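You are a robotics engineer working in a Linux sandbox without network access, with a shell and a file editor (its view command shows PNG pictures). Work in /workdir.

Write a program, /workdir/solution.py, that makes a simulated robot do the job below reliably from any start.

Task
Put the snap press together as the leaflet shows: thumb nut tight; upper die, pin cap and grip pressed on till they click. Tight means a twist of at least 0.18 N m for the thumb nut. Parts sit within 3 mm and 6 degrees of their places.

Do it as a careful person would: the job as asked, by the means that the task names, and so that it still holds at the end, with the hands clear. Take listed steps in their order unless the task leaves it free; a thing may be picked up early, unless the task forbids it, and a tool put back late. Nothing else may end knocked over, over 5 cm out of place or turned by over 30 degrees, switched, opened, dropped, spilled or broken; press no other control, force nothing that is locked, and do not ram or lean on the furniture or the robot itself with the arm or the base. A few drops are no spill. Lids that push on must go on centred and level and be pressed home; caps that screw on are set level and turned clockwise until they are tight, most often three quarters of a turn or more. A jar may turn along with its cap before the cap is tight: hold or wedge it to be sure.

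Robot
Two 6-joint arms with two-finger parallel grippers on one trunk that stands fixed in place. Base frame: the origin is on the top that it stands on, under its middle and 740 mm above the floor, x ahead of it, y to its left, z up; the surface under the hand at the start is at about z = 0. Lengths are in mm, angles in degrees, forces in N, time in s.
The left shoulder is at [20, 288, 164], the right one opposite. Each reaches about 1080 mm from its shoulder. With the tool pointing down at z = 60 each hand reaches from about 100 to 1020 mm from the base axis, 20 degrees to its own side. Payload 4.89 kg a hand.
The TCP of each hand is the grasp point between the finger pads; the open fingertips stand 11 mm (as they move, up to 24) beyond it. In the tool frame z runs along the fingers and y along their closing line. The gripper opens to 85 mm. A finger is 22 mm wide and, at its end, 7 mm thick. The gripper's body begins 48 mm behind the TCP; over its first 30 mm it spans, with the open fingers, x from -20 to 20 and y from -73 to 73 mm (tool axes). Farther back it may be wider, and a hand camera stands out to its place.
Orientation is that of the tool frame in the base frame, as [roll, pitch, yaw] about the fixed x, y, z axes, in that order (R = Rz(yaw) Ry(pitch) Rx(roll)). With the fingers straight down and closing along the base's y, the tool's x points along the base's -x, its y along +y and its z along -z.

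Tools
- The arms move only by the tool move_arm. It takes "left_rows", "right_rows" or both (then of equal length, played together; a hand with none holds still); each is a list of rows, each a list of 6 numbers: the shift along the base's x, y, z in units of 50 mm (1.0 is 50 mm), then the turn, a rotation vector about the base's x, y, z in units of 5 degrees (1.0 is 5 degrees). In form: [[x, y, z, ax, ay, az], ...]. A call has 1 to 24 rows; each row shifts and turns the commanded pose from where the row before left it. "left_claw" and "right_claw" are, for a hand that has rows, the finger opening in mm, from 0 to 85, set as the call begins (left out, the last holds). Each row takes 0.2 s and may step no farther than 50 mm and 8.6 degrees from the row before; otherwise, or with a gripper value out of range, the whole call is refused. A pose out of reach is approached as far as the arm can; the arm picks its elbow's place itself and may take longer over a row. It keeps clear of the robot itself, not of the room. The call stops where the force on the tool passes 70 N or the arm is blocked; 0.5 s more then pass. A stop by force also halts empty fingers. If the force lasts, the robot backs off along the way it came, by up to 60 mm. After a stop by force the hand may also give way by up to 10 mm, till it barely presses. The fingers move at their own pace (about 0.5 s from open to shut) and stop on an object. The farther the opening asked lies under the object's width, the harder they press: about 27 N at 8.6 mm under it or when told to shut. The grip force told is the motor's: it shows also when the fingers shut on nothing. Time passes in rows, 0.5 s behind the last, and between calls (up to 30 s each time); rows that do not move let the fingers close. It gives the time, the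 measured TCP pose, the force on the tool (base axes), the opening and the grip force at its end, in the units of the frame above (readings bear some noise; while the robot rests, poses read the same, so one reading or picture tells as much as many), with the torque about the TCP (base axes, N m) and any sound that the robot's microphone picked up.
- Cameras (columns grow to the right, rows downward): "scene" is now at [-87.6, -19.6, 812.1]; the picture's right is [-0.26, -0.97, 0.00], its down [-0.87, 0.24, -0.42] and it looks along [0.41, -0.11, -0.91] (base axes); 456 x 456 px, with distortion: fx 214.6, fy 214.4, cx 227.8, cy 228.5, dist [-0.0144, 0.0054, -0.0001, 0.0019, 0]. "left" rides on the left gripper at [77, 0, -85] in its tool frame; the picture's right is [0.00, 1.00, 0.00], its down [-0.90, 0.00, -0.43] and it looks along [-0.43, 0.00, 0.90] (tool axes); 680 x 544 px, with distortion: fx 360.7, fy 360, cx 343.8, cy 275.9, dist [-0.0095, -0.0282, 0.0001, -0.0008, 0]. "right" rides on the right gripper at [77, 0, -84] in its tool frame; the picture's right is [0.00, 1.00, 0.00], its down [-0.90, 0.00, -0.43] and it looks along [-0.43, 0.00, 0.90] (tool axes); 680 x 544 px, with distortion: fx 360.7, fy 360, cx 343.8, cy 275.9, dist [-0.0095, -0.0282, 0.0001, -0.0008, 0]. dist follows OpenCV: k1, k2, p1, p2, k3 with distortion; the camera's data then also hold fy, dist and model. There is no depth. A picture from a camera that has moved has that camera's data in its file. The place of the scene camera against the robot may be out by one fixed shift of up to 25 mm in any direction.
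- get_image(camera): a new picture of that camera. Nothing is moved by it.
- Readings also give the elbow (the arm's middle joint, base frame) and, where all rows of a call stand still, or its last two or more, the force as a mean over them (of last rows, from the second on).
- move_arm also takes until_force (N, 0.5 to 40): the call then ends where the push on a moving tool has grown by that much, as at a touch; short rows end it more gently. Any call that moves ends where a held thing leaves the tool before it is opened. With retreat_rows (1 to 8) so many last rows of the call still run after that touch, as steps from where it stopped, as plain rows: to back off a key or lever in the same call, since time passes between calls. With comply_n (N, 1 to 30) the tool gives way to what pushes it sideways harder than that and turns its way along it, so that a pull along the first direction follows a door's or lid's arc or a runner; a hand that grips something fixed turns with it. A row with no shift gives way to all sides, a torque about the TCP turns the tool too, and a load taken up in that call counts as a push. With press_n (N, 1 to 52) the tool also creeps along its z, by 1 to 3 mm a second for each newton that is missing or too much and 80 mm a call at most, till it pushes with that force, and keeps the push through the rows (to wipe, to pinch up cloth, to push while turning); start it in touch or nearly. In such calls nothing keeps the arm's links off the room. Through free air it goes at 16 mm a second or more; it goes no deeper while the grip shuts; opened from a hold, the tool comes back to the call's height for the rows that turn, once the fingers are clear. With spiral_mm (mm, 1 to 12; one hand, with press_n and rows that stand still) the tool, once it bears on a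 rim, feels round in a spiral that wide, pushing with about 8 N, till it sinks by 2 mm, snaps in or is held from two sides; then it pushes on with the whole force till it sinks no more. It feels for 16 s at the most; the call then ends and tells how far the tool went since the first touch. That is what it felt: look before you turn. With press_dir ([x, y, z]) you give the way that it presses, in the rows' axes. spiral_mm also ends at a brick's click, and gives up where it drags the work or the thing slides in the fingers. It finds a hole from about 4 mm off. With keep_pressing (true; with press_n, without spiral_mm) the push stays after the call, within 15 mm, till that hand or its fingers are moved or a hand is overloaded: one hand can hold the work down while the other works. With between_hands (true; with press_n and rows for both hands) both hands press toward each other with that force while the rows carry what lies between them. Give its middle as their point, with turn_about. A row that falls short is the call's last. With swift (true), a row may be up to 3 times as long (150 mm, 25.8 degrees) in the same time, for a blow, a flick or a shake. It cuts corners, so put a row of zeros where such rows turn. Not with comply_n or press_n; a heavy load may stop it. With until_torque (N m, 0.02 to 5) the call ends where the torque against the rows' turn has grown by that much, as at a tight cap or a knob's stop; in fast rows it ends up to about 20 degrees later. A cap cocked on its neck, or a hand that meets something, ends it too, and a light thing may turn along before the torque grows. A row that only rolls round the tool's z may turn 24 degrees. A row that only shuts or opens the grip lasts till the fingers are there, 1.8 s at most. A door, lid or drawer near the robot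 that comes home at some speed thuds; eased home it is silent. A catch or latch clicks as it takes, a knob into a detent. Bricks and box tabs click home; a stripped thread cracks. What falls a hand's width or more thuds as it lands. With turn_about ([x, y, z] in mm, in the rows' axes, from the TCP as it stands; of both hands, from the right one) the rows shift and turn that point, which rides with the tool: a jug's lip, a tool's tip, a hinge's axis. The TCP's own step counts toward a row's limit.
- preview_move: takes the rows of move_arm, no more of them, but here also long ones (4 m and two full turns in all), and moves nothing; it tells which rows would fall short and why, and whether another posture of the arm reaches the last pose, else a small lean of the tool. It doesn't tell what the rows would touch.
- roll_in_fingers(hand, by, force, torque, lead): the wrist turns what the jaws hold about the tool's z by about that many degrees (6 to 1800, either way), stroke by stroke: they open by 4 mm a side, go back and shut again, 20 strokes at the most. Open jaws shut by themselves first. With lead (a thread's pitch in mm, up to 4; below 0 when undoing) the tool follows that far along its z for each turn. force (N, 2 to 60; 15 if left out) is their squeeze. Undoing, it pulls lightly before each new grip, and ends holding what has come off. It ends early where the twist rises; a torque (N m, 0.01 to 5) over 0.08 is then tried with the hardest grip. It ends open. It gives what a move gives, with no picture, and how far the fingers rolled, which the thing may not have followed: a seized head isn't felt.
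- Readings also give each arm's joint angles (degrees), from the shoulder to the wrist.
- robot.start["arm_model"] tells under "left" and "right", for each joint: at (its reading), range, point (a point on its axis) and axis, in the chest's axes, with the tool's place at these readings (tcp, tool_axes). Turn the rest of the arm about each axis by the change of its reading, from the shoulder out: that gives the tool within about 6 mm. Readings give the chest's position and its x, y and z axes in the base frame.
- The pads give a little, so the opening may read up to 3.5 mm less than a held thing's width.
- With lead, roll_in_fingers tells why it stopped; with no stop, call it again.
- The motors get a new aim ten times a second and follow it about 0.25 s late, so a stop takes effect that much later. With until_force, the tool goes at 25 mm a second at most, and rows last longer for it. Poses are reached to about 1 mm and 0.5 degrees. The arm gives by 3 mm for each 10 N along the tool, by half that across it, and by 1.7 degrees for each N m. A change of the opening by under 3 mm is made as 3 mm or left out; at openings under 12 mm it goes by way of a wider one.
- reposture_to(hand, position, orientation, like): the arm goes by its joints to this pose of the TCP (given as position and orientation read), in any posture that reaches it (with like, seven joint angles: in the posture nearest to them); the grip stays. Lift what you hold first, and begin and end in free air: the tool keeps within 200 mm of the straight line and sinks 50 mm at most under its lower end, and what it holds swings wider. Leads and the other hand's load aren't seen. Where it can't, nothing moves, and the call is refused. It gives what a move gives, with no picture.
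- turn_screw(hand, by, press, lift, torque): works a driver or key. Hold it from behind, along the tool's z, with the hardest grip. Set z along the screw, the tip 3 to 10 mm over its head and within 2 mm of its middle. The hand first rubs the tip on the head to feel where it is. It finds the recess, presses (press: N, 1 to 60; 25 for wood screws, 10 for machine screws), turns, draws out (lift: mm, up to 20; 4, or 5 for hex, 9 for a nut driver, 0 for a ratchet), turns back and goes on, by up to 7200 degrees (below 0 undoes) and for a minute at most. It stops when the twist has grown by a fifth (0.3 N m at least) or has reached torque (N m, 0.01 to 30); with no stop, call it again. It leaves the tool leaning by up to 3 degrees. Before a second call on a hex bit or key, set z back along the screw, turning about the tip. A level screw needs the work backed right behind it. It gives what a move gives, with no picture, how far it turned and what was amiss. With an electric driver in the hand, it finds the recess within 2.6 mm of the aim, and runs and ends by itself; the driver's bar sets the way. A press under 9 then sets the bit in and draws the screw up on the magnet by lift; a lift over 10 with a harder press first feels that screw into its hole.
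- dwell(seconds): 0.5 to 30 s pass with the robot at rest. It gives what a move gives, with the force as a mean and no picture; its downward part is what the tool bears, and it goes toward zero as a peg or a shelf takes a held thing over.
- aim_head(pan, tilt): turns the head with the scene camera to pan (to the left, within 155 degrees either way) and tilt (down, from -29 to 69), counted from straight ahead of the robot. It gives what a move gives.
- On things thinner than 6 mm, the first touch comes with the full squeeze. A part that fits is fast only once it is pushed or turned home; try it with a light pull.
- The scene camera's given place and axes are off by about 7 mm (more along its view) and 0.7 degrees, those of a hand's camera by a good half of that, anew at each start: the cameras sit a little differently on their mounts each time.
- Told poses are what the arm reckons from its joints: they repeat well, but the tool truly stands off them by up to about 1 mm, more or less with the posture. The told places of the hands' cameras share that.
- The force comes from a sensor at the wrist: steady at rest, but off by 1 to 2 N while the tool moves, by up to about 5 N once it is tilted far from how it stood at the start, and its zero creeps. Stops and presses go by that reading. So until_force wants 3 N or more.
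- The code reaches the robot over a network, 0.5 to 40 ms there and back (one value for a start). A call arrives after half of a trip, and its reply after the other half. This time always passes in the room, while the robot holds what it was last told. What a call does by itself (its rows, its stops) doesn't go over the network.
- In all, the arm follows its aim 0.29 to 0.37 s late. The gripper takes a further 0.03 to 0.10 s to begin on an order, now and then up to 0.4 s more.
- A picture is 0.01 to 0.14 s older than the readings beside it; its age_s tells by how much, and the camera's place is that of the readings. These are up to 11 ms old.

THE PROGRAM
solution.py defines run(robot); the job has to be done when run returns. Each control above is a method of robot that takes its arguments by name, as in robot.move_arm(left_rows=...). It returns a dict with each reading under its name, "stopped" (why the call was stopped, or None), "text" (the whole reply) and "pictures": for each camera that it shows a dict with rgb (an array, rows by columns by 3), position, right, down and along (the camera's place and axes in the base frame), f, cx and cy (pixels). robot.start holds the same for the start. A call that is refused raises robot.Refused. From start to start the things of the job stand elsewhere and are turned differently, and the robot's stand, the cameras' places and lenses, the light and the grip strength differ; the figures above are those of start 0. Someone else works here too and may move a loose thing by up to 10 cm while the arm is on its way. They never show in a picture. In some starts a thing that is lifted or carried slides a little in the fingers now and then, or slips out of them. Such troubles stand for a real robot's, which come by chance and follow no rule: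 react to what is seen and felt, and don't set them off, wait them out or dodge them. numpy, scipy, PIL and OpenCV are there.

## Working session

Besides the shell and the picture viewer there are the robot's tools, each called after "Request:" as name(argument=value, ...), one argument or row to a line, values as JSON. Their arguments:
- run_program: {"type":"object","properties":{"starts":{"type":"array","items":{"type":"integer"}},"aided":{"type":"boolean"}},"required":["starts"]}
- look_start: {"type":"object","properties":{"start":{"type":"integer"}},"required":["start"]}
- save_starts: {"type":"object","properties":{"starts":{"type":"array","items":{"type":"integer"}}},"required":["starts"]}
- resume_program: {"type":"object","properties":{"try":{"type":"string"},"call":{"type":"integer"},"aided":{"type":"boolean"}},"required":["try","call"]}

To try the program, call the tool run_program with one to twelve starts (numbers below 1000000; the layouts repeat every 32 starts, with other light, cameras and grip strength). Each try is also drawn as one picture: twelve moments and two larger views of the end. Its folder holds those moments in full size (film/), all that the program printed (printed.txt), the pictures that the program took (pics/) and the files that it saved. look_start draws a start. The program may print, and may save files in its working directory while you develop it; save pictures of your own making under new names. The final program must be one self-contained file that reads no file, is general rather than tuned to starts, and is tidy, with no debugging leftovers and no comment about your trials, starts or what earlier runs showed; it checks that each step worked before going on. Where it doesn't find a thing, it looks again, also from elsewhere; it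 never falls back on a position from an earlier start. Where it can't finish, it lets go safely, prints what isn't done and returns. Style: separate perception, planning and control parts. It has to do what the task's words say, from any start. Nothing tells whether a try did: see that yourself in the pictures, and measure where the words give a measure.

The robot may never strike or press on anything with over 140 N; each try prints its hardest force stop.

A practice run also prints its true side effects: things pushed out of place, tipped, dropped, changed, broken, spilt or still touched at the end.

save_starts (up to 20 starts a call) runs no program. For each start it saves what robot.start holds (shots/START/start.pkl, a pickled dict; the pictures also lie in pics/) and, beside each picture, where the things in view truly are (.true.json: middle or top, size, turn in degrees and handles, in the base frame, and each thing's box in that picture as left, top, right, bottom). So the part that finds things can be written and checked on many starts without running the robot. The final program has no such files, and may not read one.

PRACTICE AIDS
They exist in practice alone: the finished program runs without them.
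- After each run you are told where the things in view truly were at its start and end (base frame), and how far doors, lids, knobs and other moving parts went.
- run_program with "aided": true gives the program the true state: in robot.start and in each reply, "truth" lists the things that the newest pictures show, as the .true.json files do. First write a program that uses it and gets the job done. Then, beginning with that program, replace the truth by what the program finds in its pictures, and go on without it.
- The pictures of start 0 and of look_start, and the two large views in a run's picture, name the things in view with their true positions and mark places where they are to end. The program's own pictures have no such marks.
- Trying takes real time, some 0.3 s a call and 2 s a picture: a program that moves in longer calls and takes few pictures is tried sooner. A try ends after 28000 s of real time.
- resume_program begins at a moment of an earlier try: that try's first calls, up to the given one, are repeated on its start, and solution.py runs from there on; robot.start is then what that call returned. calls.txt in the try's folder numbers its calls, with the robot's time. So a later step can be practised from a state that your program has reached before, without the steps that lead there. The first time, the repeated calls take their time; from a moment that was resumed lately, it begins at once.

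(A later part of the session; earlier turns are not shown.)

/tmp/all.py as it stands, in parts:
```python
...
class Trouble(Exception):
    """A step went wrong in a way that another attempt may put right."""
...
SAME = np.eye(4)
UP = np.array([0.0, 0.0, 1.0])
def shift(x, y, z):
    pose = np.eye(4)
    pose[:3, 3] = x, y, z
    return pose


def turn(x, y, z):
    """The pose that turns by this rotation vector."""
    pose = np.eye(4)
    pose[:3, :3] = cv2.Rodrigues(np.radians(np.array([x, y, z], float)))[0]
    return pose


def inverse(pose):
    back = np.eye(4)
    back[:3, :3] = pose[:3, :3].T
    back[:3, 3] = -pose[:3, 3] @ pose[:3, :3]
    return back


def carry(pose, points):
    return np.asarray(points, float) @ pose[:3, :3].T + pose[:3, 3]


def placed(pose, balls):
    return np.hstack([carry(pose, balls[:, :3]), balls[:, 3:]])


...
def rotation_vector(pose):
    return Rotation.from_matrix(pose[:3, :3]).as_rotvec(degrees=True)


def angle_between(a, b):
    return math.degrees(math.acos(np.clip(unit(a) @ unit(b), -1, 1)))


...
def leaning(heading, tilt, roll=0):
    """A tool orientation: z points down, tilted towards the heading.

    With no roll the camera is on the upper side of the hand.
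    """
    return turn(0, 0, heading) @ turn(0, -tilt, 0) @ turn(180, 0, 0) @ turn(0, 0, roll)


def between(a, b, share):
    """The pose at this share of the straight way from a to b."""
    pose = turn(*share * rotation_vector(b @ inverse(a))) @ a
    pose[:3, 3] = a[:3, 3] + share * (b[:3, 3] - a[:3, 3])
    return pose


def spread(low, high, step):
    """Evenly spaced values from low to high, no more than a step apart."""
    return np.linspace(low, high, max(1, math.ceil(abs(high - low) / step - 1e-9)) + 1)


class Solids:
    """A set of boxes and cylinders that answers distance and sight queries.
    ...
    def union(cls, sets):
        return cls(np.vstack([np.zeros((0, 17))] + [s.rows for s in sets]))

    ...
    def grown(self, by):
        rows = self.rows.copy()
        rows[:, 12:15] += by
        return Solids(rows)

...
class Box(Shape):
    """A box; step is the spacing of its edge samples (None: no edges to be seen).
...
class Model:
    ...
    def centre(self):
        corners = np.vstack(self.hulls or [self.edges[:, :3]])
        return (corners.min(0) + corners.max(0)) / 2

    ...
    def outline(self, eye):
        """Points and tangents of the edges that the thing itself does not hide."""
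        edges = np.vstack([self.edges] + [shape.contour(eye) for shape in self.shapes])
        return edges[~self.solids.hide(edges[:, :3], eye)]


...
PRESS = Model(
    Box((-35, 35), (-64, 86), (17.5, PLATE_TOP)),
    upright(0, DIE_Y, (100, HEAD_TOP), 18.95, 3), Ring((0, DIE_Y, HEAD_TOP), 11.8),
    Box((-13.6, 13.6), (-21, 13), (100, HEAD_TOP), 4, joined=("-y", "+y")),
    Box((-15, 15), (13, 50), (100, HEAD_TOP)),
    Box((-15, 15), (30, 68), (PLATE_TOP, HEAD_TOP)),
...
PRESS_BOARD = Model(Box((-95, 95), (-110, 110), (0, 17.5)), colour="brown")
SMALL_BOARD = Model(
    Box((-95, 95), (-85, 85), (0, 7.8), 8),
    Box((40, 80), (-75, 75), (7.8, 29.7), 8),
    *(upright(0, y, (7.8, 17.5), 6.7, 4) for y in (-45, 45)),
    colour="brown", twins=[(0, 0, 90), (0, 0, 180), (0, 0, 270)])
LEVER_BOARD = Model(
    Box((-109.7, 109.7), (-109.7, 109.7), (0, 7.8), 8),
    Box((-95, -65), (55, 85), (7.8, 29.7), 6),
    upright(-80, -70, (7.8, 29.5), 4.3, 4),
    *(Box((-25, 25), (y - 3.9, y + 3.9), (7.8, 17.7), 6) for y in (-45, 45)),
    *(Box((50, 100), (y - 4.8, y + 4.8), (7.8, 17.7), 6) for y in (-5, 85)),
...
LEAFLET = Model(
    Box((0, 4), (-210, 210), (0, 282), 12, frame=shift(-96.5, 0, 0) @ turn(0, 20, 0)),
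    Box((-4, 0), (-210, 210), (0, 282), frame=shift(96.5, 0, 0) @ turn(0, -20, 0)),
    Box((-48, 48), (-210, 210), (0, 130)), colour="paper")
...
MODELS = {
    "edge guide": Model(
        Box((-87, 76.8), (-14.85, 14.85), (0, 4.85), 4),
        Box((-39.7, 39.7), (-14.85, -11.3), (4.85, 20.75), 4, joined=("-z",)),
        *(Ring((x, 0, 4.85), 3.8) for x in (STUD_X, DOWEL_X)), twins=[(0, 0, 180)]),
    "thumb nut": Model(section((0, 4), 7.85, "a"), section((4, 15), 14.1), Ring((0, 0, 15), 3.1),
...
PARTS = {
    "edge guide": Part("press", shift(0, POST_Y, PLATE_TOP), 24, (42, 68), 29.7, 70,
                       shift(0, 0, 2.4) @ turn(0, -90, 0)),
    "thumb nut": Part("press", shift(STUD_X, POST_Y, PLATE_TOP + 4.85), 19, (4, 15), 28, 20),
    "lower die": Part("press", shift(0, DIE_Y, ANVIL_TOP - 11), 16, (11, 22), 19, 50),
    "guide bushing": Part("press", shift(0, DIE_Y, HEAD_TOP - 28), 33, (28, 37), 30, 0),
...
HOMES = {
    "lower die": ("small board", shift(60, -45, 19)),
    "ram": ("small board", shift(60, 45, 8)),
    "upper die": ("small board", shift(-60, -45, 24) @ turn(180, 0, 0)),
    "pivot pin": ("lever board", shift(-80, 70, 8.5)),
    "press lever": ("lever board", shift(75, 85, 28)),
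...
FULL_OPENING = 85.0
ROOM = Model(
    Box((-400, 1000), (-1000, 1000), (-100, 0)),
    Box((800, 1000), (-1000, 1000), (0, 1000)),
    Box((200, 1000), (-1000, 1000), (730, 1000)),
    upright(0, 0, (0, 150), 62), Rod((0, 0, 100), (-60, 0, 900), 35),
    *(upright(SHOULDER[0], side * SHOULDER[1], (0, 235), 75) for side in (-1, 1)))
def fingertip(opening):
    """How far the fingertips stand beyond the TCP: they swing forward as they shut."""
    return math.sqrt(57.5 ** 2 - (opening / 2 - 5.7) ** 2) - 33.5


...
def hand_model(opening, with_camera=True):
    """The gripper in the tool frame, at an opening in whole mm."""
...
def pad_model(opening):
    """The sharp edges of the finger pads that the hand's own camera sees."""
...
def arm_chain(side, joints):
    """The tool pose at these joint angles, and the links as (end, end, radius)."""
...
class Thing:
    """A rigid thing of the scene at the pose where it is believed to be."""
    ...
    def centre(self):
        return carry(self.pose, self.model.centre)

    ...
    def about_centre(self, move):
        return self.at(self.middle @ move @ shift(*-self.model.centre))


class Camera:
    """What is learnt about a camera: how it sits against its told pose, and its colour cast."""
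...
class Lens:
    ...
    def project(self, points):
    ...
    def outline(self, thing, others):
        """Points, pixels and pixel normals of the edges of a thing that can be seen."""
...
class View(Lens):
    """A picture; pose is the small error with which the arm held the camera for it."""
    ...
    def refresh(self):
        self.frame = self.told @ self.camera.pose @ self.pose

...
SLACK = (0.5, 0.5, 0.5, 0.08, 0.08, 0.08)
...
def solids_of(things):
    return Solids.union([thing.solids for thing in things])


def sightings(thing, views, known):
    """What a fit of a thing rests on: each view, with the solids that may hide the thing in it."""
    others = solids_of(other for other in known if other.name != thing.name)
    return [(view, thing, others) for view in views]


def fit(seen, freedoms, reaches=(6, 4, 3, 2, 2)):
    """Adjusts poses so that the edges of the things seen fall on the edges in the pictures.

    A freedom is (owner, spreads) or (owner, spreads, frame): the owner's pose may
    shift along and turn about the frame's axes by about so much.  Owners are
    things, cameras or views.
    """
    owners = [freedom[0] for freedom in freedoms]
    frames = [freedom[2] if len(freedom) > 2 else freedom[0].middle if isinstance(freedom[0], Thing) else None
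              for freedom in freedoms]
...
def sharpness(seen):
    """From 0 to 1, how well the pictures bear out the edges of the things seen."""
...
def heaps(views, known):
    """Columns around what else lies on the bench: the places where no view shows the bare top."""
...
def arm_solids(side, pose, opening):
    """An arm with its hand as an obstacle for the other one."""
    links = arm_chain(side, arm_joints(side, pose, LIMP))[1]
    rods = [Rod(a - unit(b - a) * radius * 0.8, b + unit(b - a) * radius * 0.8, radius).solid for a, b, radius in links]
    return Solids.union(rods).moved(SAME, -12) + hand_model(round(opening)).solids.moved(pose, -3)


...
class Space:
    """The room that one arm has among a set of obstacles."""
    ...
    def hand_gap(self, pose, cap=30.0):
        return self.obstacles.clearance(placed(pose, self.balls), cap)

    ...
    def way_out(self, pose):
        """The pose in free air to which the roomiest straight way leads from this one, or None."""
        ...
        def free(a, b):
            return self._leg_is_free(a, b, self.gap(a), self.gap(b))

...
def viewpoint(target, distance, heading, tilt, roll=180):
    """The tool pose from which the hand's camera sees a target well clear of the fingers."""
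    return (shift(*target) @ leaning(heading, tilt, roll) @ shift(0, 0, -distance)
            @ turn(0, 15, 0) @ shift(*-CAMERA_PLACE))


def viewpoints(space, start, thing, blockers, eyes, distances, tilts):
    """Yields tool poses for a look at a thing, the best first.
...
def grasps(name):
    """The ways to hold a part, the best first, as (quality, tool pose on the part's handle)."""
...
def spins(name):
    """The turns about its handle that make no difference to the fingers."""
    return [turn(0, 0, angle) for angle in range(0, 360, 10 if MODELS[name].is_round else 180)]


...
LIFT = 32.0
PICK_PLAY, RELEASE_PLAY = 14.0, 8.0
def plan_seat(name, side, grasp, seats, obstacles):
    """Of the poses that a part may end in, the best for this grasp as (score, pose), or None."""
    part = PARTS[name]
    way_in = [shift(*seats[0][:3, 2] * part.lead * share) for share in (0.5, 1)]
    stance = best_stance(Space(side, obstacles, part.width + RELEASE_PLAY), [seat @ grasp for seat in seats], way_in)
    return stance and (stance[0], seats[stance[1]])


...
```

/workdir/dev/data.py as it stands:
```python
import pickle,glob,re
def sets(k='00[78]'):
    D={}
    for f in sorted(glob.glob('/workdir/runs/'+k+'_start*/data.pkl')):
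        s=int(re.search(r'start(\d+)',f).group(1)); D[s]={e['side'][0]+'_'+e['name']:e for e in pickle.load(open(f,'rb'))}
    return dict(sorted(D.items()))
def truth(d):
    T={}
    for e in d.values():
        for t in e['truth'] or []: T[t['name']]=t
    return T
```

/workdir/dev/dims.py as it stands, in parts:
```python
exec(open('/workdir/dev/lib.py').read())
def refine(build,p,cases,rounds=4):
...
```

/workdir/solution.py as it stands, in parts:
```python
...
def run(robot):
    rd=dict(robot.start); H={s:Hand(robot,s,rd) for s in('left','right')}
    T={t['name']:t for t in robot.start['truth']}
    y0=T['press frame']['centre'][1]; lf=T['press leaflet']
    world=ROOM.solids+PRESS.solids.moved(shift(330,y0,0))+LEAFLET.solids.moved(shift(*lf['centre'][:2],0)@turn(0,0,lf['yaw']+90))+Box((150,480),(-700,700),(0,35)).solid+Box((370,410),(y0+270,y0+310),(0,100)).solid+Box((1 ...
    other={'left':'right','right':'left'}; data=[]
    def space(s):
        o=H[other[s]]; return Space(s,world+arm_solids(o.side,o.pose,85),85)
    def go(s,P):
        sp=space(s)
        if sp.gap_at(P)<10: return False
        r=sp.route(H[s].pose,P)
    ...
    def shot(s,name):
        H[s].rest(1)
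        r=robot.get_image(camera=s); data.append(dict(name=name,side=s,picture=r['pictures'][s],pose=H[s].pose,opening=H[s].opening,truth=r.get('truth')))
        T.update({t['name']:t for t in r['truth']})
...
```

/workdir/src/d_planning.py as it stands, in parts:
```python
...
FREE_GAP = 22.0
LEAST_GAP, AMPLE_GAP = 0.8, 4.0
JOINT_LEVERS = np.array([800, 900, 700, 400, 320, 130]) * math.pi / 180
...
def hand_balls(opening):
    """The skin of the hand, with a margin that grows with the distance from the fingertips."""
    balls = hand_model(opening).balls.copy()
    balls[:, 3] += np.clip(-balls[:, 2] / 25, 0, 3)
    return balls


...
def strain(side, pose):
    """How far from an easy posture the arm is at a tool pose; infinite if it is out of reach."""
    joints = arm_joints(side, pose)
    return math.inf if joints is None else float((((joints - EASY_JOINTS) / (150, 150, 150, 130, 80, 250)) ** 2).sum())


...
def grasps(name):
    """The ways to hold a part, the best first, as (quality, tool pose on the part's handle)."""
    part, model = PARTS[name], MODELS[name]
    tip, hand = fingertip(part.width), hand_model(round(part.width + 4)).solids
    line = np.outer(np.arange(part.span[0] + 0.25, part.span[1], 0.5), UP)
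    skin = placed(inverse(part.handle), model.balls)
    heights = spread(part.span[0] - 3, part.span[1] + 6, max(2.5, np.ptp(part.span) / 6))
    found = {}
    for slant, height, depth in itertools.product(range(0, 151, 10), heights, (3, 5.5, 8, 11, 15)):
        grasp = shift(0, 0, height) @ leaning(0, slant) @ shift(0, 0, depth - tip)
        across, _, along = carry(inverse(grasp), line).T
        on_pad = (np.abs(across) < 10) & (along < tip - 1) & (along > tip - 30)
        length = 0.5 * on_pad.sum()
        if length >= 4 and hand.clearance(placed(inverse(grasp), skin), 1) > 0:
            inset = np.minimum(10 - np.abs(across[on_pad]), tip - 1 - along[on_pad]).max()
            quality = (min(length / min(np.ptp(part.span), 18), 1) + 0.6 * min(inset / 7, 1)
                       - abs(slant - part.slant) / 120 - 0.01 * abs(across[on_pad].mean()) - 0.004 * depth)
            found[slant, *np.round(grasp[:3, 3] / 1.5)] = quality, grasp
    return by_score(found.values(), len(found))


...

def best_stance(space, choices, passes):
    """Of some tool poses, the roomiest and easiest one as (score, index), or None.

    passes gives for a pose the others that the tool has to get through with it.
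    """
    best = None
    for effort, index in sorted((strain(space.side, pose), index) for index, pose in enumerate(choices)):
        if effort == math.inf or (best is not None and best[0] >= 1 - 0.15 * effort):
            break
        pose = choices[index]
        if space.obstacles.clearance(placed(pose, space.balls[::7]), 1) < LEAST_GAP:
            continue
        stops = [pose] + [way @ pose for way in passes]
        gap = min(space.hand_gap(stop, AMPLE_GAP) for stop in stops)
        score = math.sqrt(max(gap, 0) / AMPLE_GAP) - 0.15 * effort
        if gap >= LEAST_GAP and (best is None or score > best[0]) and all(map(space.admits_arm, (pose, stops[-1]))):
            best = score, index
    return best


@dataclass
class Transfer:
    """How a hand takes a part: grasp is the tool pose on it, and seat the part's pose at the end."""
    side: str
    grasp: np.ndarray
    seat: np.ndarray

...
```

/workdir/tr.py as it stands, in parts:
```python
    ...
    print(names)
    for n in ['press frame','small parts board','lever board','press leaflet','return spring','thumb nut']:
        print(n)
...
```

```bash
cd /workdir; cat > src/e_control.py <<'EOF'


# =============================================================================
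# Control
# =============================================================================

class Dropped(Trouble):
    """The held part has left the fingers."""


def drive(ways, claws=None, **options):
    """Runs hands through their poses, a row for each; tells whether a touch that was asked for ended it."""
    leader = next(iter(ways))
    for first in range(0, len(ways[leader]), 24):
        call = {hand.side + "_rows": hand.rows_through(poses[first:first + 24]) for hand, poses in ways.items()}
        call.update({hand.side + "_claw": float(np.clip(claw, 0, FULL_OPENING))
                     for hand, claw in (claws or {}).items() if claw is not None})
        reply = leader.robot.move_arm(**call, **options)
        leader.readings.update(reply)
        stop = reply["stopped"]
        for hand in ways:
            hand.clicks += "click" in reply["text"]
            if stop or "press_n" in options:
                hand.aim = hand.pose
        if stop and "left the tool" in stop:
            raise Dropped("the part slipped out of the fingers")
        if stop and "as was asked" not in stop:
            raise Trouble(f"the {leader.side} arm {stop}")
        if stop:
            return True
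    return False


class Hand:
    """One arm with its gripper and camera.

    aim is the pose that the arm is being told to keep; in contact it lies
    beyond the measured pose by as much as the arm gives.  load is the thing in
    the fingers, and held its pose in the tool frame.
    """

    def __init__(self, robot, side, readings):
        self.robot, self.side, self.readings = robot, side, readings
        self.camera = Camera()
        self.aim = self.pose
        self.load, self.held = None, SAME
        self.clicks = 0

    @property
    def pose(self):
        pose = shift(*self.readings[self.side + "_position"])
        pose[:3, :3] = Rotation.from_euler("xyz", self.readings[self.side + "_orientation"], degrees=True).as_matrix()
        return pose

    @property
    def opening(self):
        return float(np.clip(self.readings[self.side + "_opening"], 0, FULL_OPENING + 1))

    @property
    def force(self):
        return np.array(self.readings[self.side + "_contact_force"], float)

    @property
    def torque(self):
        return np.array(self.readings[self.side + "_wrist_torque"], float)

    def picture(self):
        self.rest(1)
        return self.robot.get_image(camera=self.side)["pictures"][self.side]

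    def rows_through(self, poses):
        rows = []
        for pose in poses:
            rows.append([*(pose[:3, 3] - self.aim[:3, 3]) / 50, *rotation_vector(pose @ inverse(self.aim)) / 5])
            self.aim = pose
        return np.round(rows, 5).tolist()

    def play(self, poses, claw=None, **options):
        return drive({self: poses}, {self: claw}, **options)

    def line(self, goal, step=25.0, **options):
        """Moves straight to a pose, by so many mm a row."""
        count = max(np.linalg.norm(goal[:3, 3] - self.aim[:3, 3]) / step,
                    np.linalg.norm(rotation_vector(goal @ inverse(self.aim))) / min(7, 2 * step), 0.5)
        return self.play([between(self.aim, goal, share) for share in spread(0, 1, 1 / count)[1:]], **options)

    def creep(self, goal):
        """Moves slowly to a pose, on a way that should be free."""
        if self.line(goal, 5, until_force=8):
            raise Trouble(f"the {self.side} hand touched something on its way")

    def rest(self, rows=2, claw=None):
        """Stands still, so that the fingers finish moving and the force is a mean."""
        self.play([self.aim] * rows, claw)

    def settle(self, goal, within=0.25):
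        """In free air: corrects the aim till the measured pose is the goal."""
        for _ in range(4):
            off = np.linalg.norm(goal[:3, 3] - self.pose[:3, 3])
            if off < within and np.linalg.norm(rotation_vector(goal @ inverse(self.pose))) < within:
                break
            self.aim = self.pose
            self.line(goal, 4)
        self.aim = self.pose

    def follow(self, postures, claw=None):
        """Travels through postures that were planned from where the arm stands."""
        poses = []
        for a, b in zip(postures, postures[1:]):
            for count in itertools.count(1) if np.any(a != b) else ():
                leg = [arm_chain(self.side, a + (b - a) * share)[0] for share in np.linspace(0, 1, count + 1)]
                if all(np.linalg.norm(q[:3, 3] - p[:3, 3]) < 46
                       and np.linalg.norm(rotation_vector(q @ inverse(p))) < 8.4 for p, q in zip(leg, leg[1:])):
                    poses += leg[1:] + leg[-1:]
                    break
        self.aim = self.pose
        self.play(poses[:-1] or [self.aim], claw)
EOF
cat > src/f_workshop.py <<'EOF'


# =============================================================================
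# The job
# =============================================================================

FOUND = 0.42
UNSEEN = Box((455, 800), (-700, 400), (0, 290)).solid + Box((120, 460), (-700, 700), (0, 110)).solid
SIDES = {"left": 1, "right": -1}


class Workshop:
    """What is known of the bench, and the two hands that look at it and move over it."""

    def __init__(self, robot):
        readings = dict(robot.start)
        self.hands = {side: Hand(robot, side, readings) for side in SIDES}
        self.things = {}
        self.clutter = UNSEEN

    @property
    def known(self):
        for hand in self.hands.values():
            if hand.load:
                hand.load.pose = hand.pose @ hand.held
        return list(self.things.values())

    @property
    def press(self):
        return self.things["press"]

    def other(self, hand):
        return next(other for other in self.hands.values() if other is not hand)

    def nearest_hand(self, point):
        return self.hands["left" if point[1] > self.press.pose[1, 3] else "right"]

    def obstacles(self, *without):
        return ROOM.solids + self.clutter + solids_of(thing for thing in self.known if thing not in without)

    def space(self, hand, opening=None):
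        other = self.other(hand)
        obstacles = self.obstacles(hand.load) + arm_solids(other.side, other.pose, other.opening)
        load = hand.load and placed(hand.held, hand.load.model.balls)
        return Space(hand.side, obstacles, hand.opening if opening is None else opening, load)

    # --- Moving

    def withdraw(self, hand):
        """Takes a hand straight out into free air."""
        out = self.space(hand).way_out(hand.pose)
        if out is None:
            out = shift(0, 0, 20) @ hand.pose @ shift(0, 0, -30)
        if not np.allclose(out, hand.pose):
            hand.aim = hand.pose
            hand.line(out, 8)

    def park(self, hand):
        self.travel(hand, shift(330, 500 * SIDES[hand.side], 360) @ leaning(180, 0), give_way=False)

    def travel(self, hand, goal, claw=None, give_way=True):
        """Takes a hand to a pose, or to the free air straight before it; the other hand may have to give way."""
        self.withdraw(hand)
        end = self.space(hand, claw).way_out(goal)
        route = None if end is None else self.space(hand, max(hand.opening, claw or 0)).route(hand.pose, end)
        if route is not None:
            hand.follow(route, claw)
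        elif give_way:
            self.park(self.other(hand))
            self.travel(hand, goal, claw, give_way=False)
        else:
            raise Trouble(f"the {hand.side} arm finds no free way")

    # --- Looking

    def look(self, hand):
        picture = hand.picture()
        grippers = [Thing(each.side, hand_model(round(each.opening), each is not hand), each.pose)
                    for each in self.hands.values()]
        return View(picture, hand.camera, grippers, Thing("pads", pad_model(hand.opening), hand.pose))

    def look_from(self, hand, pose):
        self.travel(hand, pose, FULL_OPENING)
        return self.look(hand)

    def look_at(self, hand, thing, views=(), distances=(170, 230), tilts=(40, 25), keep_off=Solids()):
        """A new view of a thing that adds most to these, or None if the hand can get none."""
        self.withdraw(hand)
        space = self.space(hand, FULL_OPENING)
        space.obstacles += keep_off
        other = self.other(hand)
        blockers = (solids_of(each for each in self.known if each.name != thing.name).grown(-1) + self.clutter
                    + arm_solids(other.side, other.pose, other.opening))
        choices = viewpoints(space, hand.pose, thing, blockers, [view.eye for view in views], distances, tilts)
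        for pose in itertools.islice(choices, 4):
            route = space.route(hand.pose, pose)
            if route is not None:
                hand.follow(route, FULL_OPENING)
                return self.look(hand)
        return None

    def add(self, name, model, views, region, upright_only=False):
        """Searches views for a thing, and keeps it if it is found."""
        results = search(Thing(name, model, SAME), views, self.known, region, upright_only)
        if results and results[0][0] > FOUND:
            self.things[name] = results[0][1]
        return name in self.things

    def survey(self):
        """Finds the press, the boards, the leaflet and the parts, and learns how the cameras sit."""
        for hand in self.hands.values():
            hand.line(shift(0, 0, 350 - hand.pose[2, 3]) @ hand.pose, 40)
        views = []
        for ahead, aside, tilt in ((330, 240, 0), (300, 170, 15), (380, 280, 0)):
            for side, hand in self.hands.items():
                self.travel(hand, viewpoint((ahead, aside * SIDES[side], 0), 440, 0, tilt))
                views.append(self.look(hand))
            if self.add("press", PRESS, views, ((200, 480), (-300, 300), (PRESS.centre[2],) * 2), True):
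                break
        else:
            raise Trouble("the press is not to be seen")
        self.things["press board"] = Thing("press board", PRESS_BOARD, self.press.pose)
        middle = self.press.pose[:3, 3]
        close = []
        for side, hand in self.hands.items():
            self.park(self.other(hand))
            views.append(self.look_from(hand, viewpoint(middle + (0, 265 * SIDES[side], 10), 310, 0, 0)))
            for distance, heading, tilt in ((250, 140, 35), (250, 80, 50), (270, 20, 20)):
                close.append(self.look_from(hand, viewpoint(middle + 100 * UP, distance, -heading * SIDES[side], tilt)))
        views.append(self.look_from(self.hands["right"], viewpoint(middle + (250, -220, 100), 480, 0, 30)))
        calibrate(self.press, close, self.known)
        self.things["press board"].pose = self.press.pose
        for view in views:
            view.refresh()
        views += close
        for name, model in (("small board", SMALL_BOARD), ("lever board", LEVER_BOARD), ("leaflet", LEAFLET)):
            ahead = (480, 700) if model is LEAFLET else (220, 460)
            self.add(name, model, views, (ahead, (-560, 420), (model.centre[2],) * 2), True)
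        for name, (board, home) in HOMES.items():
            if board in self.things:
                self.things[name] = Thing(name, MODELS[name], self.things[board].pose @ home)
        for name in sorted(set(PARTS) - set(self.things), key=lambda name: -MODELS[name].radius):
            self.add(name, MODELS[name], views, ((150, 500), (middle[1] - 500, middle[1] + 450), (8, 44)))
        walls = Box((200, 1000), middle[1] + np.array([660, 900]), (0, 420)).solid
        walls += Box((200, 1000), middle[1] - np.array([850, 900]), (0, 1000)).solid
        self.clutter = heaps(views, self.known) + walls
        if "leaflet" not in self.things:
            self.clutter += Solids(UNSEEN.rows[:1])

    def locate(self, name):
        """Finds a loose part afresh from close by; gives the views that show it."""
        thing = self.things[name]
        for reach in (20, 130, 130):
            hand, views = self.nearest_hand(thing.centre), []
            for _ in range(2):
                distances = (170, 230) if thing.model.radius < 50 else (210, 260)
                view = self.look_at(hand, thing, views, distances)
                views += [view] if view else []
            x, y, z = thing.centre
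            region = (x - reach, x + reach), (y - reach, y + reach), (z - 9, z + 9) if reach < 50 else (8, 44)
            merit, found = search(thing, views, self.known, region, tried=[thing.pose])[0]
            moved = np.linalg.norm(found.centre - thing.centre)
            if merit > FOUND:
                thing.pose = found.pose
                if moved < 30:
                    return views
        raise Trouble(f"the {name} is not to be found")
EOF
cat > src/g_job.py <<'EOF'


class Assembly:
    """The steps of the leaflet."""

    def __init__(self, shop):
        self.shop = shop
        self.done = []

    def seats(self, name):
        """The poses that the part may end in."""
        part = PARTS[name]
        seat = self.shop.things[part.host].pose @ part.seat
        return [seat @ spin for spin in spins(name)] if MODELS[name].is_round else [seat]

    def pick(self, name):
        shop, part = self.shop, PARTS[name]
        views = shop.locate(name)
        thing = shop.things[name]
        if name == "return spring" and thing.pose[2, 2] < -0.3:
            thing.pose = thing.about_centre(turn(180, 0, 0)).pose
        near = shop.nearest_hand(thing.centre)
        plan = plan_transfer(thing, self.seats(name), shop.obstacles(thing), {near.side: 0, shop.other(near).side: -0.6})
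        if plan is None:
            raise Trouble(f"there is no way to take the {name}")
        hand = shop.hands[plan.side]
        shop.travel(hand, thing.pose @ plan.grasp, part.width + PICK_PLAY)
        view = shop.look(hand)
        spreads = (2, 2, 1, 2, 2, 0 if thing.model.is_round else 2)
        fit(sightings(thing, views + [view], shop.known), [(thing, spreads)] + [(each, SLACK) for each in views])
        if sharpness(sightings(thing, [view], shop.known)) < 0.25:
            raise Trouble(f"the {name} has been moved")
        goal = thing.pose @ plan.grasp
        hand.creep(goal)
        hand.settle(goal)
        hand.rest(2, claw=0)
        if abs(hand.opening - part.width) > 3.5:
            hand.rest(1, claw=part.width + PICK_PLAY)
            raise Trouble(f"the fingers missed the {name}")
        hand.load, hand.held = thing, inverse(hand.pose) @ thing.pose
        hand.line(shift(0, 0, LIFT) @ hand.pose, 8)
        return hand

    def gauge(self, hand, views):
        """Measures how the load sits in the fingers, and where its host is."""
        shop, thing = self.shop, hand.load
        known, host = shop.known, shop.things[PARTS[thing.name].host]
        seen = sightings(shop.press, views, known)
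        slack = [(view, SLACK) for view in views]
        fit(seen, slack, (4, 3, 2))
        pinch = hand.pose @ shift(0, 0, fingertip(hand.opening) - 8)
        freedoms = [(thing, (3, 1, 3, 1.5, 6, 1.5), pinch)]
        seen += sightings(thing, views, known)
        if host is not shop.press:
            seen += sightings(host, views, known)
            freedoms.append((host, (0.7, 0.7, 0.7, 1, 1, 0 if host.model.is_round else 1)))
        fit(seen, freedoms + slack, (8, 6, 4, 3, 2, 2))
        hand.held = inverse(hand.pose) @ thing.pose
        return sharpness(sightings(thing, views, known))

    def seat_for(self, hand):
        """Of the poses that the load may end in, the best for the way it is held."""
        name = hand.load.name
        setting = plan_seat(name, hand.side, inverse(hand.held), self.seats(name), self.shop.obstacles(hand.load))
        if setting is None:
            raise Trouble(f"the {name} can't be set as it is held")
        return setting[1]

    def line_up(self, hand):
        """Brings the load before its seat and measures it there; gives the seat."""
        shop, thing = self.shop, hand.load
        part, host = PARTS[thing.name], shop.things[PARTS[thing.name].host]
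        on_host = inverse(host.pose) @ self.seat_for(hand)

        def poised():
            return host.pose @ on_host @ shift(0, 0, part.lead) @ inverse(hand.held)

        shop.travel(hand, poised())
        hand.creep(poised())
        views = [shop.look(hand)]
        at_seat = arm_solids(hand.side, host.pose @ on_host @ inverse(hand.held), hand.opening + RELEASE_PLAY)
        view = shop.look_at(shop.other(hand), thing, views, (170, 210, 260), (75, 60, 45, 30), at_seat)
        self.gauge(hand, views + [view] if view else views)
        hand.settle(poised())
        return host.pose @ on_host

    def depth_left(self, hand, seat):
        return (inverse(seat) @ hand.pose @ hand.held)[2, 3]

    def slide(self, hand, seat, force=5):
        """Moves the load along its way in till it meets something; gives how far it is from the seat."""
        goal = seat @ shift(0, 0, -2.5) @ inverse(hand.held)
        hand.line(goal, 1.5, until_force=force)
        return self.depth_left(hand, seat)

    def release(self, hand):
        thing = hand.load
        thing.pose = hand.pose @ hand.held
        hand.load = None
        hand.rest(2, claw=hand.opening + RELEASE_PLAY)
        self.shop.withdraw(hand)

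    def set_in(self, name):
        hand = self.pick(name)
        seat = self.line_up(hand)
        left = self.slide(hand, seat)
        if left > 2:
            raise Trouble(f"the {name} stops {left:.1f} mm short")
        self.release(hand)


def run(robot):
    shop = Workshop(robot)
    shop.survey()
EOF
cat > dev/wrap.py <<'EOF'


# ---------------------------------------------------------------- dev wrapper
import pickle, base64, zlib, time, traceback, re
from PIL import Image
np.set_printoptions(precision=2, suppress=True, linewidth=200)
def six(p): return np.r_[p[:3,3],rotation_vector(p)]
class Proxy:
    def __init__(s, robot, n=0):
        s._r=robot; s.n=n; s.start=robot.start; s.Refused=robot.Refused; s.verbose=False; s.truth={}; s.t=robot.start.get('t',0); s.shots=[]
        s.truth.update({t['name']:t for t in robot.start.get('truth') or []})
    def __getattr__(s, k):
        f=getattr(s._r,k)
        def call(**a):
            r=f(**a); s.n+=1; s.t=r.get('t',s.t); s.last=r
            s.truth.update({t['name']:t for t in r.get('truth') or []})
            known={'t','text','stopped','pictures','truth','chest position','chest axes','head pan, tilt'}
            extra={q:v for q,v in r.items() if q not in known and not q.startswith(('left_','right_'))}
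            if k!='get_image' and (s.verbose or r['stopped'] or extra or 'click' in r['text'] or 'thud' in r['text']):
                o={q:v for q,v in a.items() if not q.endswith('rows')}
                msg=' '.join(f"{d[0]}:p{np.array(r[d+'_position'])} F{np.array(r[d+'_contact_force'])} T{np.array(r[d+'_wrist_torque'])} o{r[d+'_opening']}" for d in('left','right') if d+'_rows' in a or a.get('hand')==d)
                log(f'   [{k}] {o} {msg} stop={r["stopped"]} {extra or ""}')
                if s.verbose==2: print(r['text'])
            return r
        return call
PX=None; TILES=[]; SHOTS=[]
def log(*a): print(f'#{PX.n} t{PX.t:.0f}',*a,flush=True)
def tile(v,things,others=None,size=300,pad=14,label='',focus=None):
    others=others or Solids(); P=[]
    for t in things: P.append(v.outline(t,Solids.union([others]+[o.solids for o in things if o is not t]))[1])
    uv=np.vstack(P); f=v.project(carry(focus.pose,np.vstack(focus.model.hulls))) if focus else uv
    if not len(f): return np.zeros((size,size,3),np.uint8)
    c=(f.min(0)+f.max(0))/2; S=size/((f.max(0)-f.min(0)).max()+2*pad)
    M=np.array([[S,0,size/2-S*c[0]],[0,S,size/2-S*c[1]]])
    im=cv2.warpAffine((255*np.clip(v.image,0,1)**.75).astype(np.uint8),M,(size,size),flags=cv2.INTER_CUBIC)
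    for q in uv:
        x,y=np.round(M[:,:2]@q+M[:,2]).astype(int)
        if 0<x<size and 0<y<size: im[y-1:y+1,x-1:x+1]=(255,0,255)
    cv2.putText(im,label,(3,14),0,.45,(0,255,255)); return im
def flush_tiles():
    for k in range(0,len(TILES),24):
        ims=TILES[k:k+24]
        while len(ims)%6: ims.append(np.zeros_like(ims[0]))
        Image.fromarray(np.vstack([np.hstack(ims[i:i+6]) for i in range(0,len(ims),6)])).save(f'tiles{k//24}.jpg',quality=88)
    pickle.dump(SHOTS,open('shots.pkl','wb'))
TN={'press':'press frame','small board':'small parts board','leaflet':'press leaflet'}
def against(t):
    q=PX.truth.get(TN.get(t.name,t.name))
    s=f'{t.name} c{t.centre} ax{t.pose[:3,2]}'
    return s+(f' err{t.centre-q["centre"]} tilt {q["tilt"]}' if q else '')
def state_of(job):
    s=job.shop
    return dict(things={n:t.pose for n,t in s.things.items()},clutter=s.clutter.rows.astype(np.float32),job={k:v for k,v in vars(job).items() if k!='shop'},
      shop={k:v for k,v in vars(s).items() if k not in('things','clutter','hands')},
      hands={d:dict(cam=h.camera.pose,cast=h.camera.cast,aim=h.aim,held=h.held,load=h.load and h.load.name) for d,h in s.hands.items()},n=PX.n)
ALL=lambda:{**MODELS,'press':PRESS,'press board':PRESS_BOARD,'small board':SMALL_BOARD,'lever board':LEVER_BOARD,'leaflet':LEAFLET}
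def restore(job,st):
    s=job.shop; s.things={n:Thing(n,ALL()[n],p) for n,p in st['things'].items()}; s.clutter=Solids(st['clutter']); vars(job).update(st['job']); vars(s).update(st['shop'])
    for d,h in s.hands.items():
        q=st['hands'][d]; h.camera.pose=q['cam']; h.camera.cast=q['cast']; h.aim=q['aim']; h.held=q['held']; h.load=s.things.get(q['load'])
    PX.n=st['n']
def mark(label=''):
    pickle.dump(state_of(JOB),open(f'state{PX.n}.pkl','wb')); log('== state',label)
def patch(cls,name,after=None,before=None):
    f=getattr(cls,name)
    def g(self,*a,**k):
        if before: before(self,*a,**k)
        t0=time.process_time(); r=f(self,*a,**k)
        if after: after(self,r,time.process_time()-t0,*a,**k)
        return r
    setattr(cls,name,g)
def _pic(h,r,dt): h._pic=r
patch(Hand,'picture',_pic)
def _look(s,v,dt,h):
    v.n=PX.n; v.side=h.side
    SHOTS.append(dict(n=PX.n,side=h.side,picture={k:x for k,x in h._pic.items() if k!='rgb'},hands={d:(q.pose,q.opening) for d,q in s.hands.items()},cam=h.camera.pose,cast=h.camera.cast,
        things={t.name:t.pose for t in s.known},truth=PX.last.get('truth'),load={d:q.load and q.load.name for d,q in s.hands.items()}))
patch(Workshop,'look',_look)
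def show(views,things,label,focus=None,pad=14):
    for v in views: TILES.append(tile(v,things,solids_of(t for t in JOB.shop.known if t not in things),label=f'{v.n}{v.side[0]} {label}',focus=focus or things[0],pad=pad))
_search=search
def search(thing,views,*a,**k):
    t0=time.process_time(); R=_search(thing,views,*a,**k)
    if R: log(f'  search {R[0][0]:.2f} {against(R[0][1])} {time.process_time()-t0:.0f}s')
    else: log('  search nothing',thing.name)
    return R
_plan=plan_transfer
def plan_transfer(thing,*a,**k):
    t0=time.process_time(); p=_plan(thing,*a,**k)
    if p:
        def d(P): return f'h{math.degrees(math.atan2(P[1,2],P[0,2])):.0f} t{angle_between(P[:3,2],-UP):.0f} cam{"up" if P[2,0]>=0 else "dn"}'
        log(f'  plan {p.side} tcp{p.grasp[:3,3]} pick {d(thing.pose@p.grasp)} set {d(p.seat@p.grasp)} {time.process_time()-t0:.0f}s')
    return p
_cal=calibrate
def calibrate(press,views,known):
    m=_cal(press,views,known); log(f'  calib {m:.2f}',against(press),*[six(c.pose) for c in dict.fromkeys(v.camera for v in views)]); return m
def _loc(s,views,dt,name): show(views,[s.things[name]],name)
patch(Workshop,'locate',_loc)
def _g0(s,h,views): s._held=h.held
def _g(s,m,dt,h,views):
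    host=s.shop.things[PARTS[h.load.name].host]; d=h.held@shift(*h.load.model.centre); e=s._held@shift(*h.load.model.centre); del s._held
    log(f'  gauge {m:.2f} views {len(views)} d{d[:3,3]-e[:3,3]} r{rotation_vector(d@inverse(e))} slack',*[six(v.pose)[:3] for v in views],against(h.load),'| host',six(inverse(s.shop.press.pose)@host.pose)[:3])
    show(views,list(dict.fromkeys([h.load,host,s.shop.press])),f'{h.load.name} {m:.2f}',pad=40)
patch(Assembly,'gauge',_g,_g0)
patch(Assembly,'pick',lambda s,h,dt,n:(log(f'  picked {n} opening {h.opening} cpu {dt:.0f}s'),mark('picked '+n)))
patch(Assembly,'slide',lambda s,r,dt,h,*a,**k:log(f'  slide left {r:.2f} F{h.force}'))
def run(robot):
    global PX,JOB
    PX=Proxy(robot); JOB=Assembly(Workshop(PX))
    if STATE: restore(JOB,pickle.loads(zlib.decompress(base64.b64decode(STATE))))
    try: script(JOB,JOB.shop)
    except Exception: traceback.print_exc(file=__import__('sys').stdout)
    finally: log('end'); flush_tiles()
EOF
cat > dev/build.py <<'EOF'
"""build.py final | build.py SCRIPT [statefile]"""
import sys,glob,base64,zlib,re
src=''.join(open(f).read() for f in sorted(glob.glob('/workdir/src/[a-z]_*.py')))
if sys.argv[1]!='final':
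    st=base64.b64encode(zlib.compress(open(sys.argv[2],'rb').read(),9)).decode() if len(sys.argv)>2 else ''
    src+=open('/workdir/dev/wrap.py').read()+'\n'+open(sys.argv[1]).read()+f'\nSTATE={st!r}\n'
compile(src,'solution.py','exec'); open('/workdir/solution.py','w').write(src); print(len(src.splitlines()),'lines')
EOF
mkdir -p dev/s; cat > dev/s/s1.py <<'EOF'
def script(job,shop):
    shop.survey(); mark('survey')
    job.set_in('edge guide'); mark('guide')
    h=job.pick('thumb nut'); seat=job.line_up(h); mark('nut lined up')
    PX.verbose=2
    job.slide(h,seat)
EOF
python3 dev/build.py dev/s/s1.py
cat > dev/lib.py <<'EOF'
import glob,sys,time,pickle,re,os
sys.path.insert(0,'/workdir/dev')
_src=''.join(open(f).read() for f in sorted(glob.glob('/workdir/src/[a-z]_*.py')))
open('/tmp/all.py','w').write(_src)
exec(compile(_src,'/tmp/all.py','exec'))
from data import *
from PIL import Image
np.set_printoptions(precision=2,suppress=True,linewidth=160)
ALL={**MODELS,'press':PRESS,'press board':PRESS_BOARD,'small board':SMALL_BOARD,'lever board':LEVER_BOARD,'leaflet':LEAFLET}
def mkviews(d):
    cams={'left':Camera(),'right':Camera()}; V={}
    for n,e in d.items():
        v=View(e['picture'],cams[e['side']],[Thing('hand',hand_model(round(e['opening']),False),e['pose'])],Thing('pads',pad_model(e['opening']),e['pose'])); v.tool=e['pose']; v.name=n; v.opening=e['opening']; V[n]=v
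    return cams,V
def rundir(k): return glob.glob(f'/workdir/runs/{k}*')[0]
class Run:
    """shots of a dev run: view(n) and things(n)"""
    def __init__(s,k):
        s.dir=rundir(k); s.shots={e['n']:e for e in pickle.load(open(s.dir+'/shots.pkl','rb'))}
        s.cams={}
        for e in s.shots.values():
            c=s.cams.setdefault(e['side'],Camera()); c.pose=e['cam']; c.cast=e['cast']
        s.files={}
        for side in('left','right'):
            fs=sorted((f for f in glob.glob(s.dir+f'/pics/*_{side}.png')),key=lambda f:int(os.path.basename(f).split('_')[0]))
            ns=[n for n,e in s.shots.items() if e['side']==side]
            s.files.update(zip(ns,fs[len(fs)-len(ns):]))
    def view(s,n):
        e=s.shots[n]; pic=dict(e['picture'],rgb=np.array(Image.open(s.files[n]).convert('RGB')))
        p,o=e['hands'][e['side']]
        v=View(pic,s.cams[e['side']],[Thing(d,hand_model(round(q[1]),d!=e['side']),q[0]) for d,q in e['hands'].items()],Thing('pads',pad_model(o),p)); v.n=n; v.side=e['side']; v.tool=p; return v
    def things(s,n): return {k:Thing(k,ALL[k],p) for k,p in s.shots[n]['things'].items()}
    def truth(s,n): return {t['name']:t for t in s.shots[n]['truth'] or []}
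def six(p): return np.r_[p[:3,3],rotation_vector(p)]
def tile(v,things,others=None,size=300,pad=10,label='',focus=None):
    others=others or Solids(); P=[]
    for t in things: P.append(v.outline(t,Solids.union([others]+[o.solids for o in things if o is not t]))[1])
    uv=np.vstack(P); f=v.project(carry(focus.pose,np.vstack(focus.model.hulls))) if focus else uv
    if not len(f): return np.zeros((size,size,3),np.uint8)
    c=(f.min(0)+f.max(0))/2; S=size/((f.max(0)-f.min(0)).max()+2*pad)
    M=np.array([[S,0,size/2-S*c[0]],[0,S,size/2-S*c[1]]])
    im=cv2.warpAffine((255*np.clip(v.image,0,1)**.75).astype(np.uint8),M,(size,size),flags=cv2.INTER_CUBIC)
    for q in uv:
        x,y=np.round(M[:,:2]@q+M[:,2]).astype(int)
        if 0<x<size and 0<y<size: im[y-1:y+1,x-1:x+1]=(255,0,255)
    cv2.putText(im,label,(3,14),0,.45,(0,255,255)); return im
def sheet(ims,out,cols):
    ims=list(ims)
    while len(ims)%cols: ims.append(np.zeros_like(ims[0]))
    Image.fromarray(np.vstack([np.hstack(ims[i:i+cols]) for i in range(0,len(ims),cols)])).save(out)
def dsc(P): return f'h{math.degrees(math.atan2(P[1,2],P[0,2])):.0f} t{angle_between(P[:3,2],-UP):.0f} cam{"up" if P[2,0]>=0 else "dn"}'
EOF
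cat > /tmp/t9.py <<'EOF'
exec(open('/workdir/dev/lib.py').read())
y0=float(sys.argv[1])
pr=shift(330,y0,0); sb=shift(340,y0+245,0); lb=shift(338,y0-275,0)
T={n:Thing(n,ALL[n],p) for n,p in {'press':pr,'press board':pr,'small board':sb,'lever board':lb,'leaflet':shift(575,y0-230,0)}.items()}
for n,(b,h) in HOMES.items(): T[n]=Thing(n,MODELS[n],T[b].pose@h)
L={'edge guide':lb@shift(0,0,17.7)@turn(0,0,90),'thumb nut':sb@shift(-130,0,0),'guide bushing':sb@shift(0,45,8),'return spring':sb@shift(80,-105,10.2)@turn(0,90,0),'pin cap':lb@shift(-140,20,0),'lever grip':lb@shift(-60,-130,12)@turn(0,90,0)}
for n,p in L.items(): T[n]=Thing(n,MODELS[n],p)
for n,part in PARTS.items():
    t0=time.time(); G=grasps(n); t1=time.time()
    t=T[n]; seat=T[part.host].pose@part.seat
    seats=[seat@s for s in spins(n)] if t.model.is_round else [seat]
    obs=ROOM.solids+solids_of(x for x in T.values() if x is not t)
    near='left' if t.centre[1]>y0 else 'right'
    p=plan_transfer(t,seats,obs,{near:0,({'left','right'}-{near}).pop():-.6})
    print(n,len(G),f'{G[0][0]:.2f} {t1-t0:.1f}s plan {time.time()-t1:.1f}s',end=' ')
    if p:
        q=[g[0] for g in G if any(np.allclose((part.handle@s@g[1])[:3,2:],p.grasp[:3,2:]) for s in spins(n))]
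        print(p.side,'q',np.round(q,2),'tcp',p.grasp[:3,3],'pick',dsc(t.pose@p.grasp),round(Space(p.side,obs,part.width+14).hand_gap(t.pose@p.grasp),1),'set',dsc(p.seat@p.grasp),round(Space(p.side,obs,part.width+8).hand_gap(p.seat@p.grasp),1))
    else: print('none')
    t.pose=seat
EOF
OMP_NUM_THREADS=1 python3 /tmp/t9.py -20
```

```text
1792 lines
edge guide 677 1.57 0.6s plan 0.3s right q [1.44] tcp [-67.33  -0.    17.79] pick h90 t30 camup 3.4 set h0 t30 camup 4.7
thumb nut 620 1.58 0.3s plan 2.5s left q [1.4] tcp [-1.45 -3.98 27.65] pick h70 t20 camdn 3.3 set h-0 t20 camdn 4.1
lower die 620 1.56 0.3s plan 20.8s left q [0.64] tcp [13.54 -2.39 35.94] pick h170 t60 camup 4.2 set h110 t60 camup 3.7
guide bushing 616 1.56 0.1s plan 8.1s left q [1.14] tcp [-0.   -0.   52.99] pick h90 t0 camup 26.9 set h20 t0 camup 2.6
return spring 767 1.56 0.2s plan 7.6s left q [0.79] tcp [-17.3    0.    27.99] pick h-180 t20 camdn 1.7 set h130 t70 camup 5.6
ram 546 1.56 0.2s plan 0.0s left q [1.56] tcp [-0.  -0.  91.6] pick h90 t0 camup 30.0 set h40 t0 camup 6.7
upper die 762 1.56 0.2s plan 19.2s none
press lever 624 1.57 0.3s plan 0.0s right q [1.57] tcp [  0.   -53.5   15.99] pick h180 t0 camup 12.8 set h180 t0 camup 5.0
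pivot pin 615 1.56 0.1s plan 26.0s right q [0.63] tcp [12.92  4.7  65.54] pick h-160 t60 camup 23.3 set h0 t30 camdn 2.3
pin cap 620 1.57 0.1s plan 4.3s right q [1.01] tcp [ 7.76  2.82 28.34] pick h-160 t40 camup 3.7 set h-164 t53 camdn 5.0
lever grip 672 1.57 0.2s plan 4.5s right q [1.11] tcp [-17.93  -3.16  52.  ] pick h90 t10 camdn 3.2 set h-131 t32 camdn 10.7
```

```bash
cd /workdir; python3 - <<'EOF'
s=open('src/d_planning.py').read()
s=s.replace("LEAST_GAP, AMPLE_GAP = 0.8, 4.0","LEAST_GAP, AMPLE_GAP = 1.2, 3.0")
s=s.replace("np.clip(-balls[:, 2] / 25, 0, 3)","np.clip(-balls[:, 2] / 20, 0, 4)")
a=s.index('def best_stance'); b=s.index('@dataclass\nclass Transfer')
s=s[:a]+'''def best_stance(space, choices, passes):
    """Of some tool poses, the roomiest and easiest one as (score, index), or None.

    passes are the shifts of that pose through which the tool has to get as well.
    """
    choices = np.array(choices)
    hopeful = np.arange(len(choices))
    for balls, reach in ((space.balls[space.balls[:, 2] > 15][::2], 40), (space.balls[::9], 200)):
        points = balls[:, :3] @ choices[hopeful, :3, :3].transpose(0, 2, 1) + choices[hopeful, None, :3, 3]
        close = space.obstacles.near(choices[:, :3, 3].mean(0), reach + np.ptp(choices[:, :3, 3], axis=0).max() / 2)
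        gaps = close.distances(points.reshape(-1, 3)).min(0, initial=99).reshape(-1, len(balls)) - balls[:, 3]
        hopeful = hopeful[gaps.min(1) >= LEAST_GAP]
    best = None
    for effort, index in sorted((0.15 * strain(space.side, choices[index]), index) for index in hopeful):
        if effort == math.inf or (best is not None and best[0] >= 1 - effort):
            break
        stops, gap = [way @ choices[index] for way in (SAME, *passes)], AMPLE_GAP
        for stop in stops:
            gap = space.hand_gap(stop, gap) if gap >= LEAST_GAP else gap
        score = 0.5 + 0.5 * gap / AMPLE_GAP - effort
        if gap >= LEAST_GAP and (best is None or score > best[0]) and all(map(space.admits_arm, (stops[0], stops[-1]))):
            best = score, index
    return best


'''+s[b:]
s=s.replace("found[slant, *np.round(grasp[:3, 3] / 1.5)] = quality, grasp","found[slant, round(grasp[0, 3] / 2), round(grasp[2, 3] / 1.5)] = quality, grasp")
open('src/d_planning.py','w').write(s)
EOF
OMP_NUM_THREADS=1 python3 /tmp/t9.py -20
```

```text
edge guide 677 1.57 0.5s plan 0.1s right q [1.48] tcp [-64.52  -0.    19.1 ] pick h90 t20 camdn 2.5 set h0 t20 camdn 6.0
thumb nut 607 1.56 0.2s plan 0.4s left q [1.49] tcp [ 2.92  1.06 26.13] pick h-160 t10 camdn 2.6 set h-0 t10 camdn 3.7
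lower die 609 1.56 0.1s plan 10.6s left q [0.64] tcp [13.54 -2.39 35.94] pick h170 t60 camup 4.2 set h110 t60 camup 3.7
guide bushing 595 1.56 0.1s plan 5.3s left q [1.14] tcp [-0.   -0.   52.99] pick h90 t0 camup 26.9 set h20 t0 camup 2.6
return spring 748 1.56 0.2s plan 2.4s left q [0.79] tcp [-17.3    0.    27.99] pick h-180 t20 camdn 1.7 set h130 t70 camup 5.6
ram 536 1.56 0.2s plan 0.0s left q [1.56] tcp [-0.  -0.  91.6] pick h90 t0 camup 30.0 set h40 t0 camup 6.7
upper die 741 1.56 0.2s plan 13.4s none
press lever 630 1.57 0.3s plan 0.0s right q [1.57] tcp [  0.   -53.5   15.99] pick h180 t0 camup 12.8 set h180 t0 camup 5.0
pivot pin 601 1.56 0.1s plan 36.9s right q [0.63] tcp [12.92  4.7  65.54] pick h-160 t60 camup 23.3 set h0 t30 camdn 2.3
pin cap 608 1.57 0.1s plan 1.7s right q [1.41] tcp [ 7.76  2.82 25.9 ] pick h-160 t40 camup 1.3 set h-164 t53 camdn 2.6
lever grip 672 1.57 0.2s plan 1.3s right q [1.15] tcp [-19.16  -3.38  41.08] pick h154 t22 camup 2.1 set h-154 t10 camdn 10.5
```

```bash
cd /workdir; OMP_NUM_THREADS=1 python3 -m cProfile -s tottime /tmp/t9.py -20 | sed -n 12,32p
```

```text
         32047852 function calls (31857560 primitive calls) in 128.535 seconds

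   Ordered by: internal time

   ncalls  tottime  percall  cumtime  percall filename:lineno(function)
  1380939   35.398    0.000   35.398    0.000 {method 'reduce' of 'numpy.ufunc' objects}
   135744   22.080    0.000   65.176    0.000 all.py:149(distances)
   135744   10.589    0.000   10.589    0.000 all.py:146(local)
   897811    8.064    0.000    8.064    0.000 {Rodrigues}
   897811    4.479    0.000   17.313    0.000 all.py:36(turn)
    70587    3.633    0.000   11.071    0.000 all.py:561(arm_joints)
    11090    3.522    0.000   94.006    0.008 all.py:1212(best_stance)
       11    3.394    0.309  111.559   10.142 all.py:1257(plan_transfer)
   181750    3.290    0.000    7.107    0.000 numeric.py:2373(isclose)
   950653    2.815    0.000    4.112    0.000 _twodim_base_impl.py:176(eye)
    81146    1.851    0.000    6.045    0.000 numeric.py:1556(cross)
  1233539    1.546    0.000    1.546    0.000 {built-in method numpy.array}
   486876    1.473    0.000    2.270    0.000 numeric.py:1420(normalize_axis_tuple)
    45692    1.144    0.000   28.074    0.001 all.py:159(clearance)
   674342    1.124    0.000    3.146    0.000 fromnumeric.py:89(_wrapreduction_any_all)
   243438    1.008    0.000    3.767    0.000 numeric.py:1482(moveaxis)
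```

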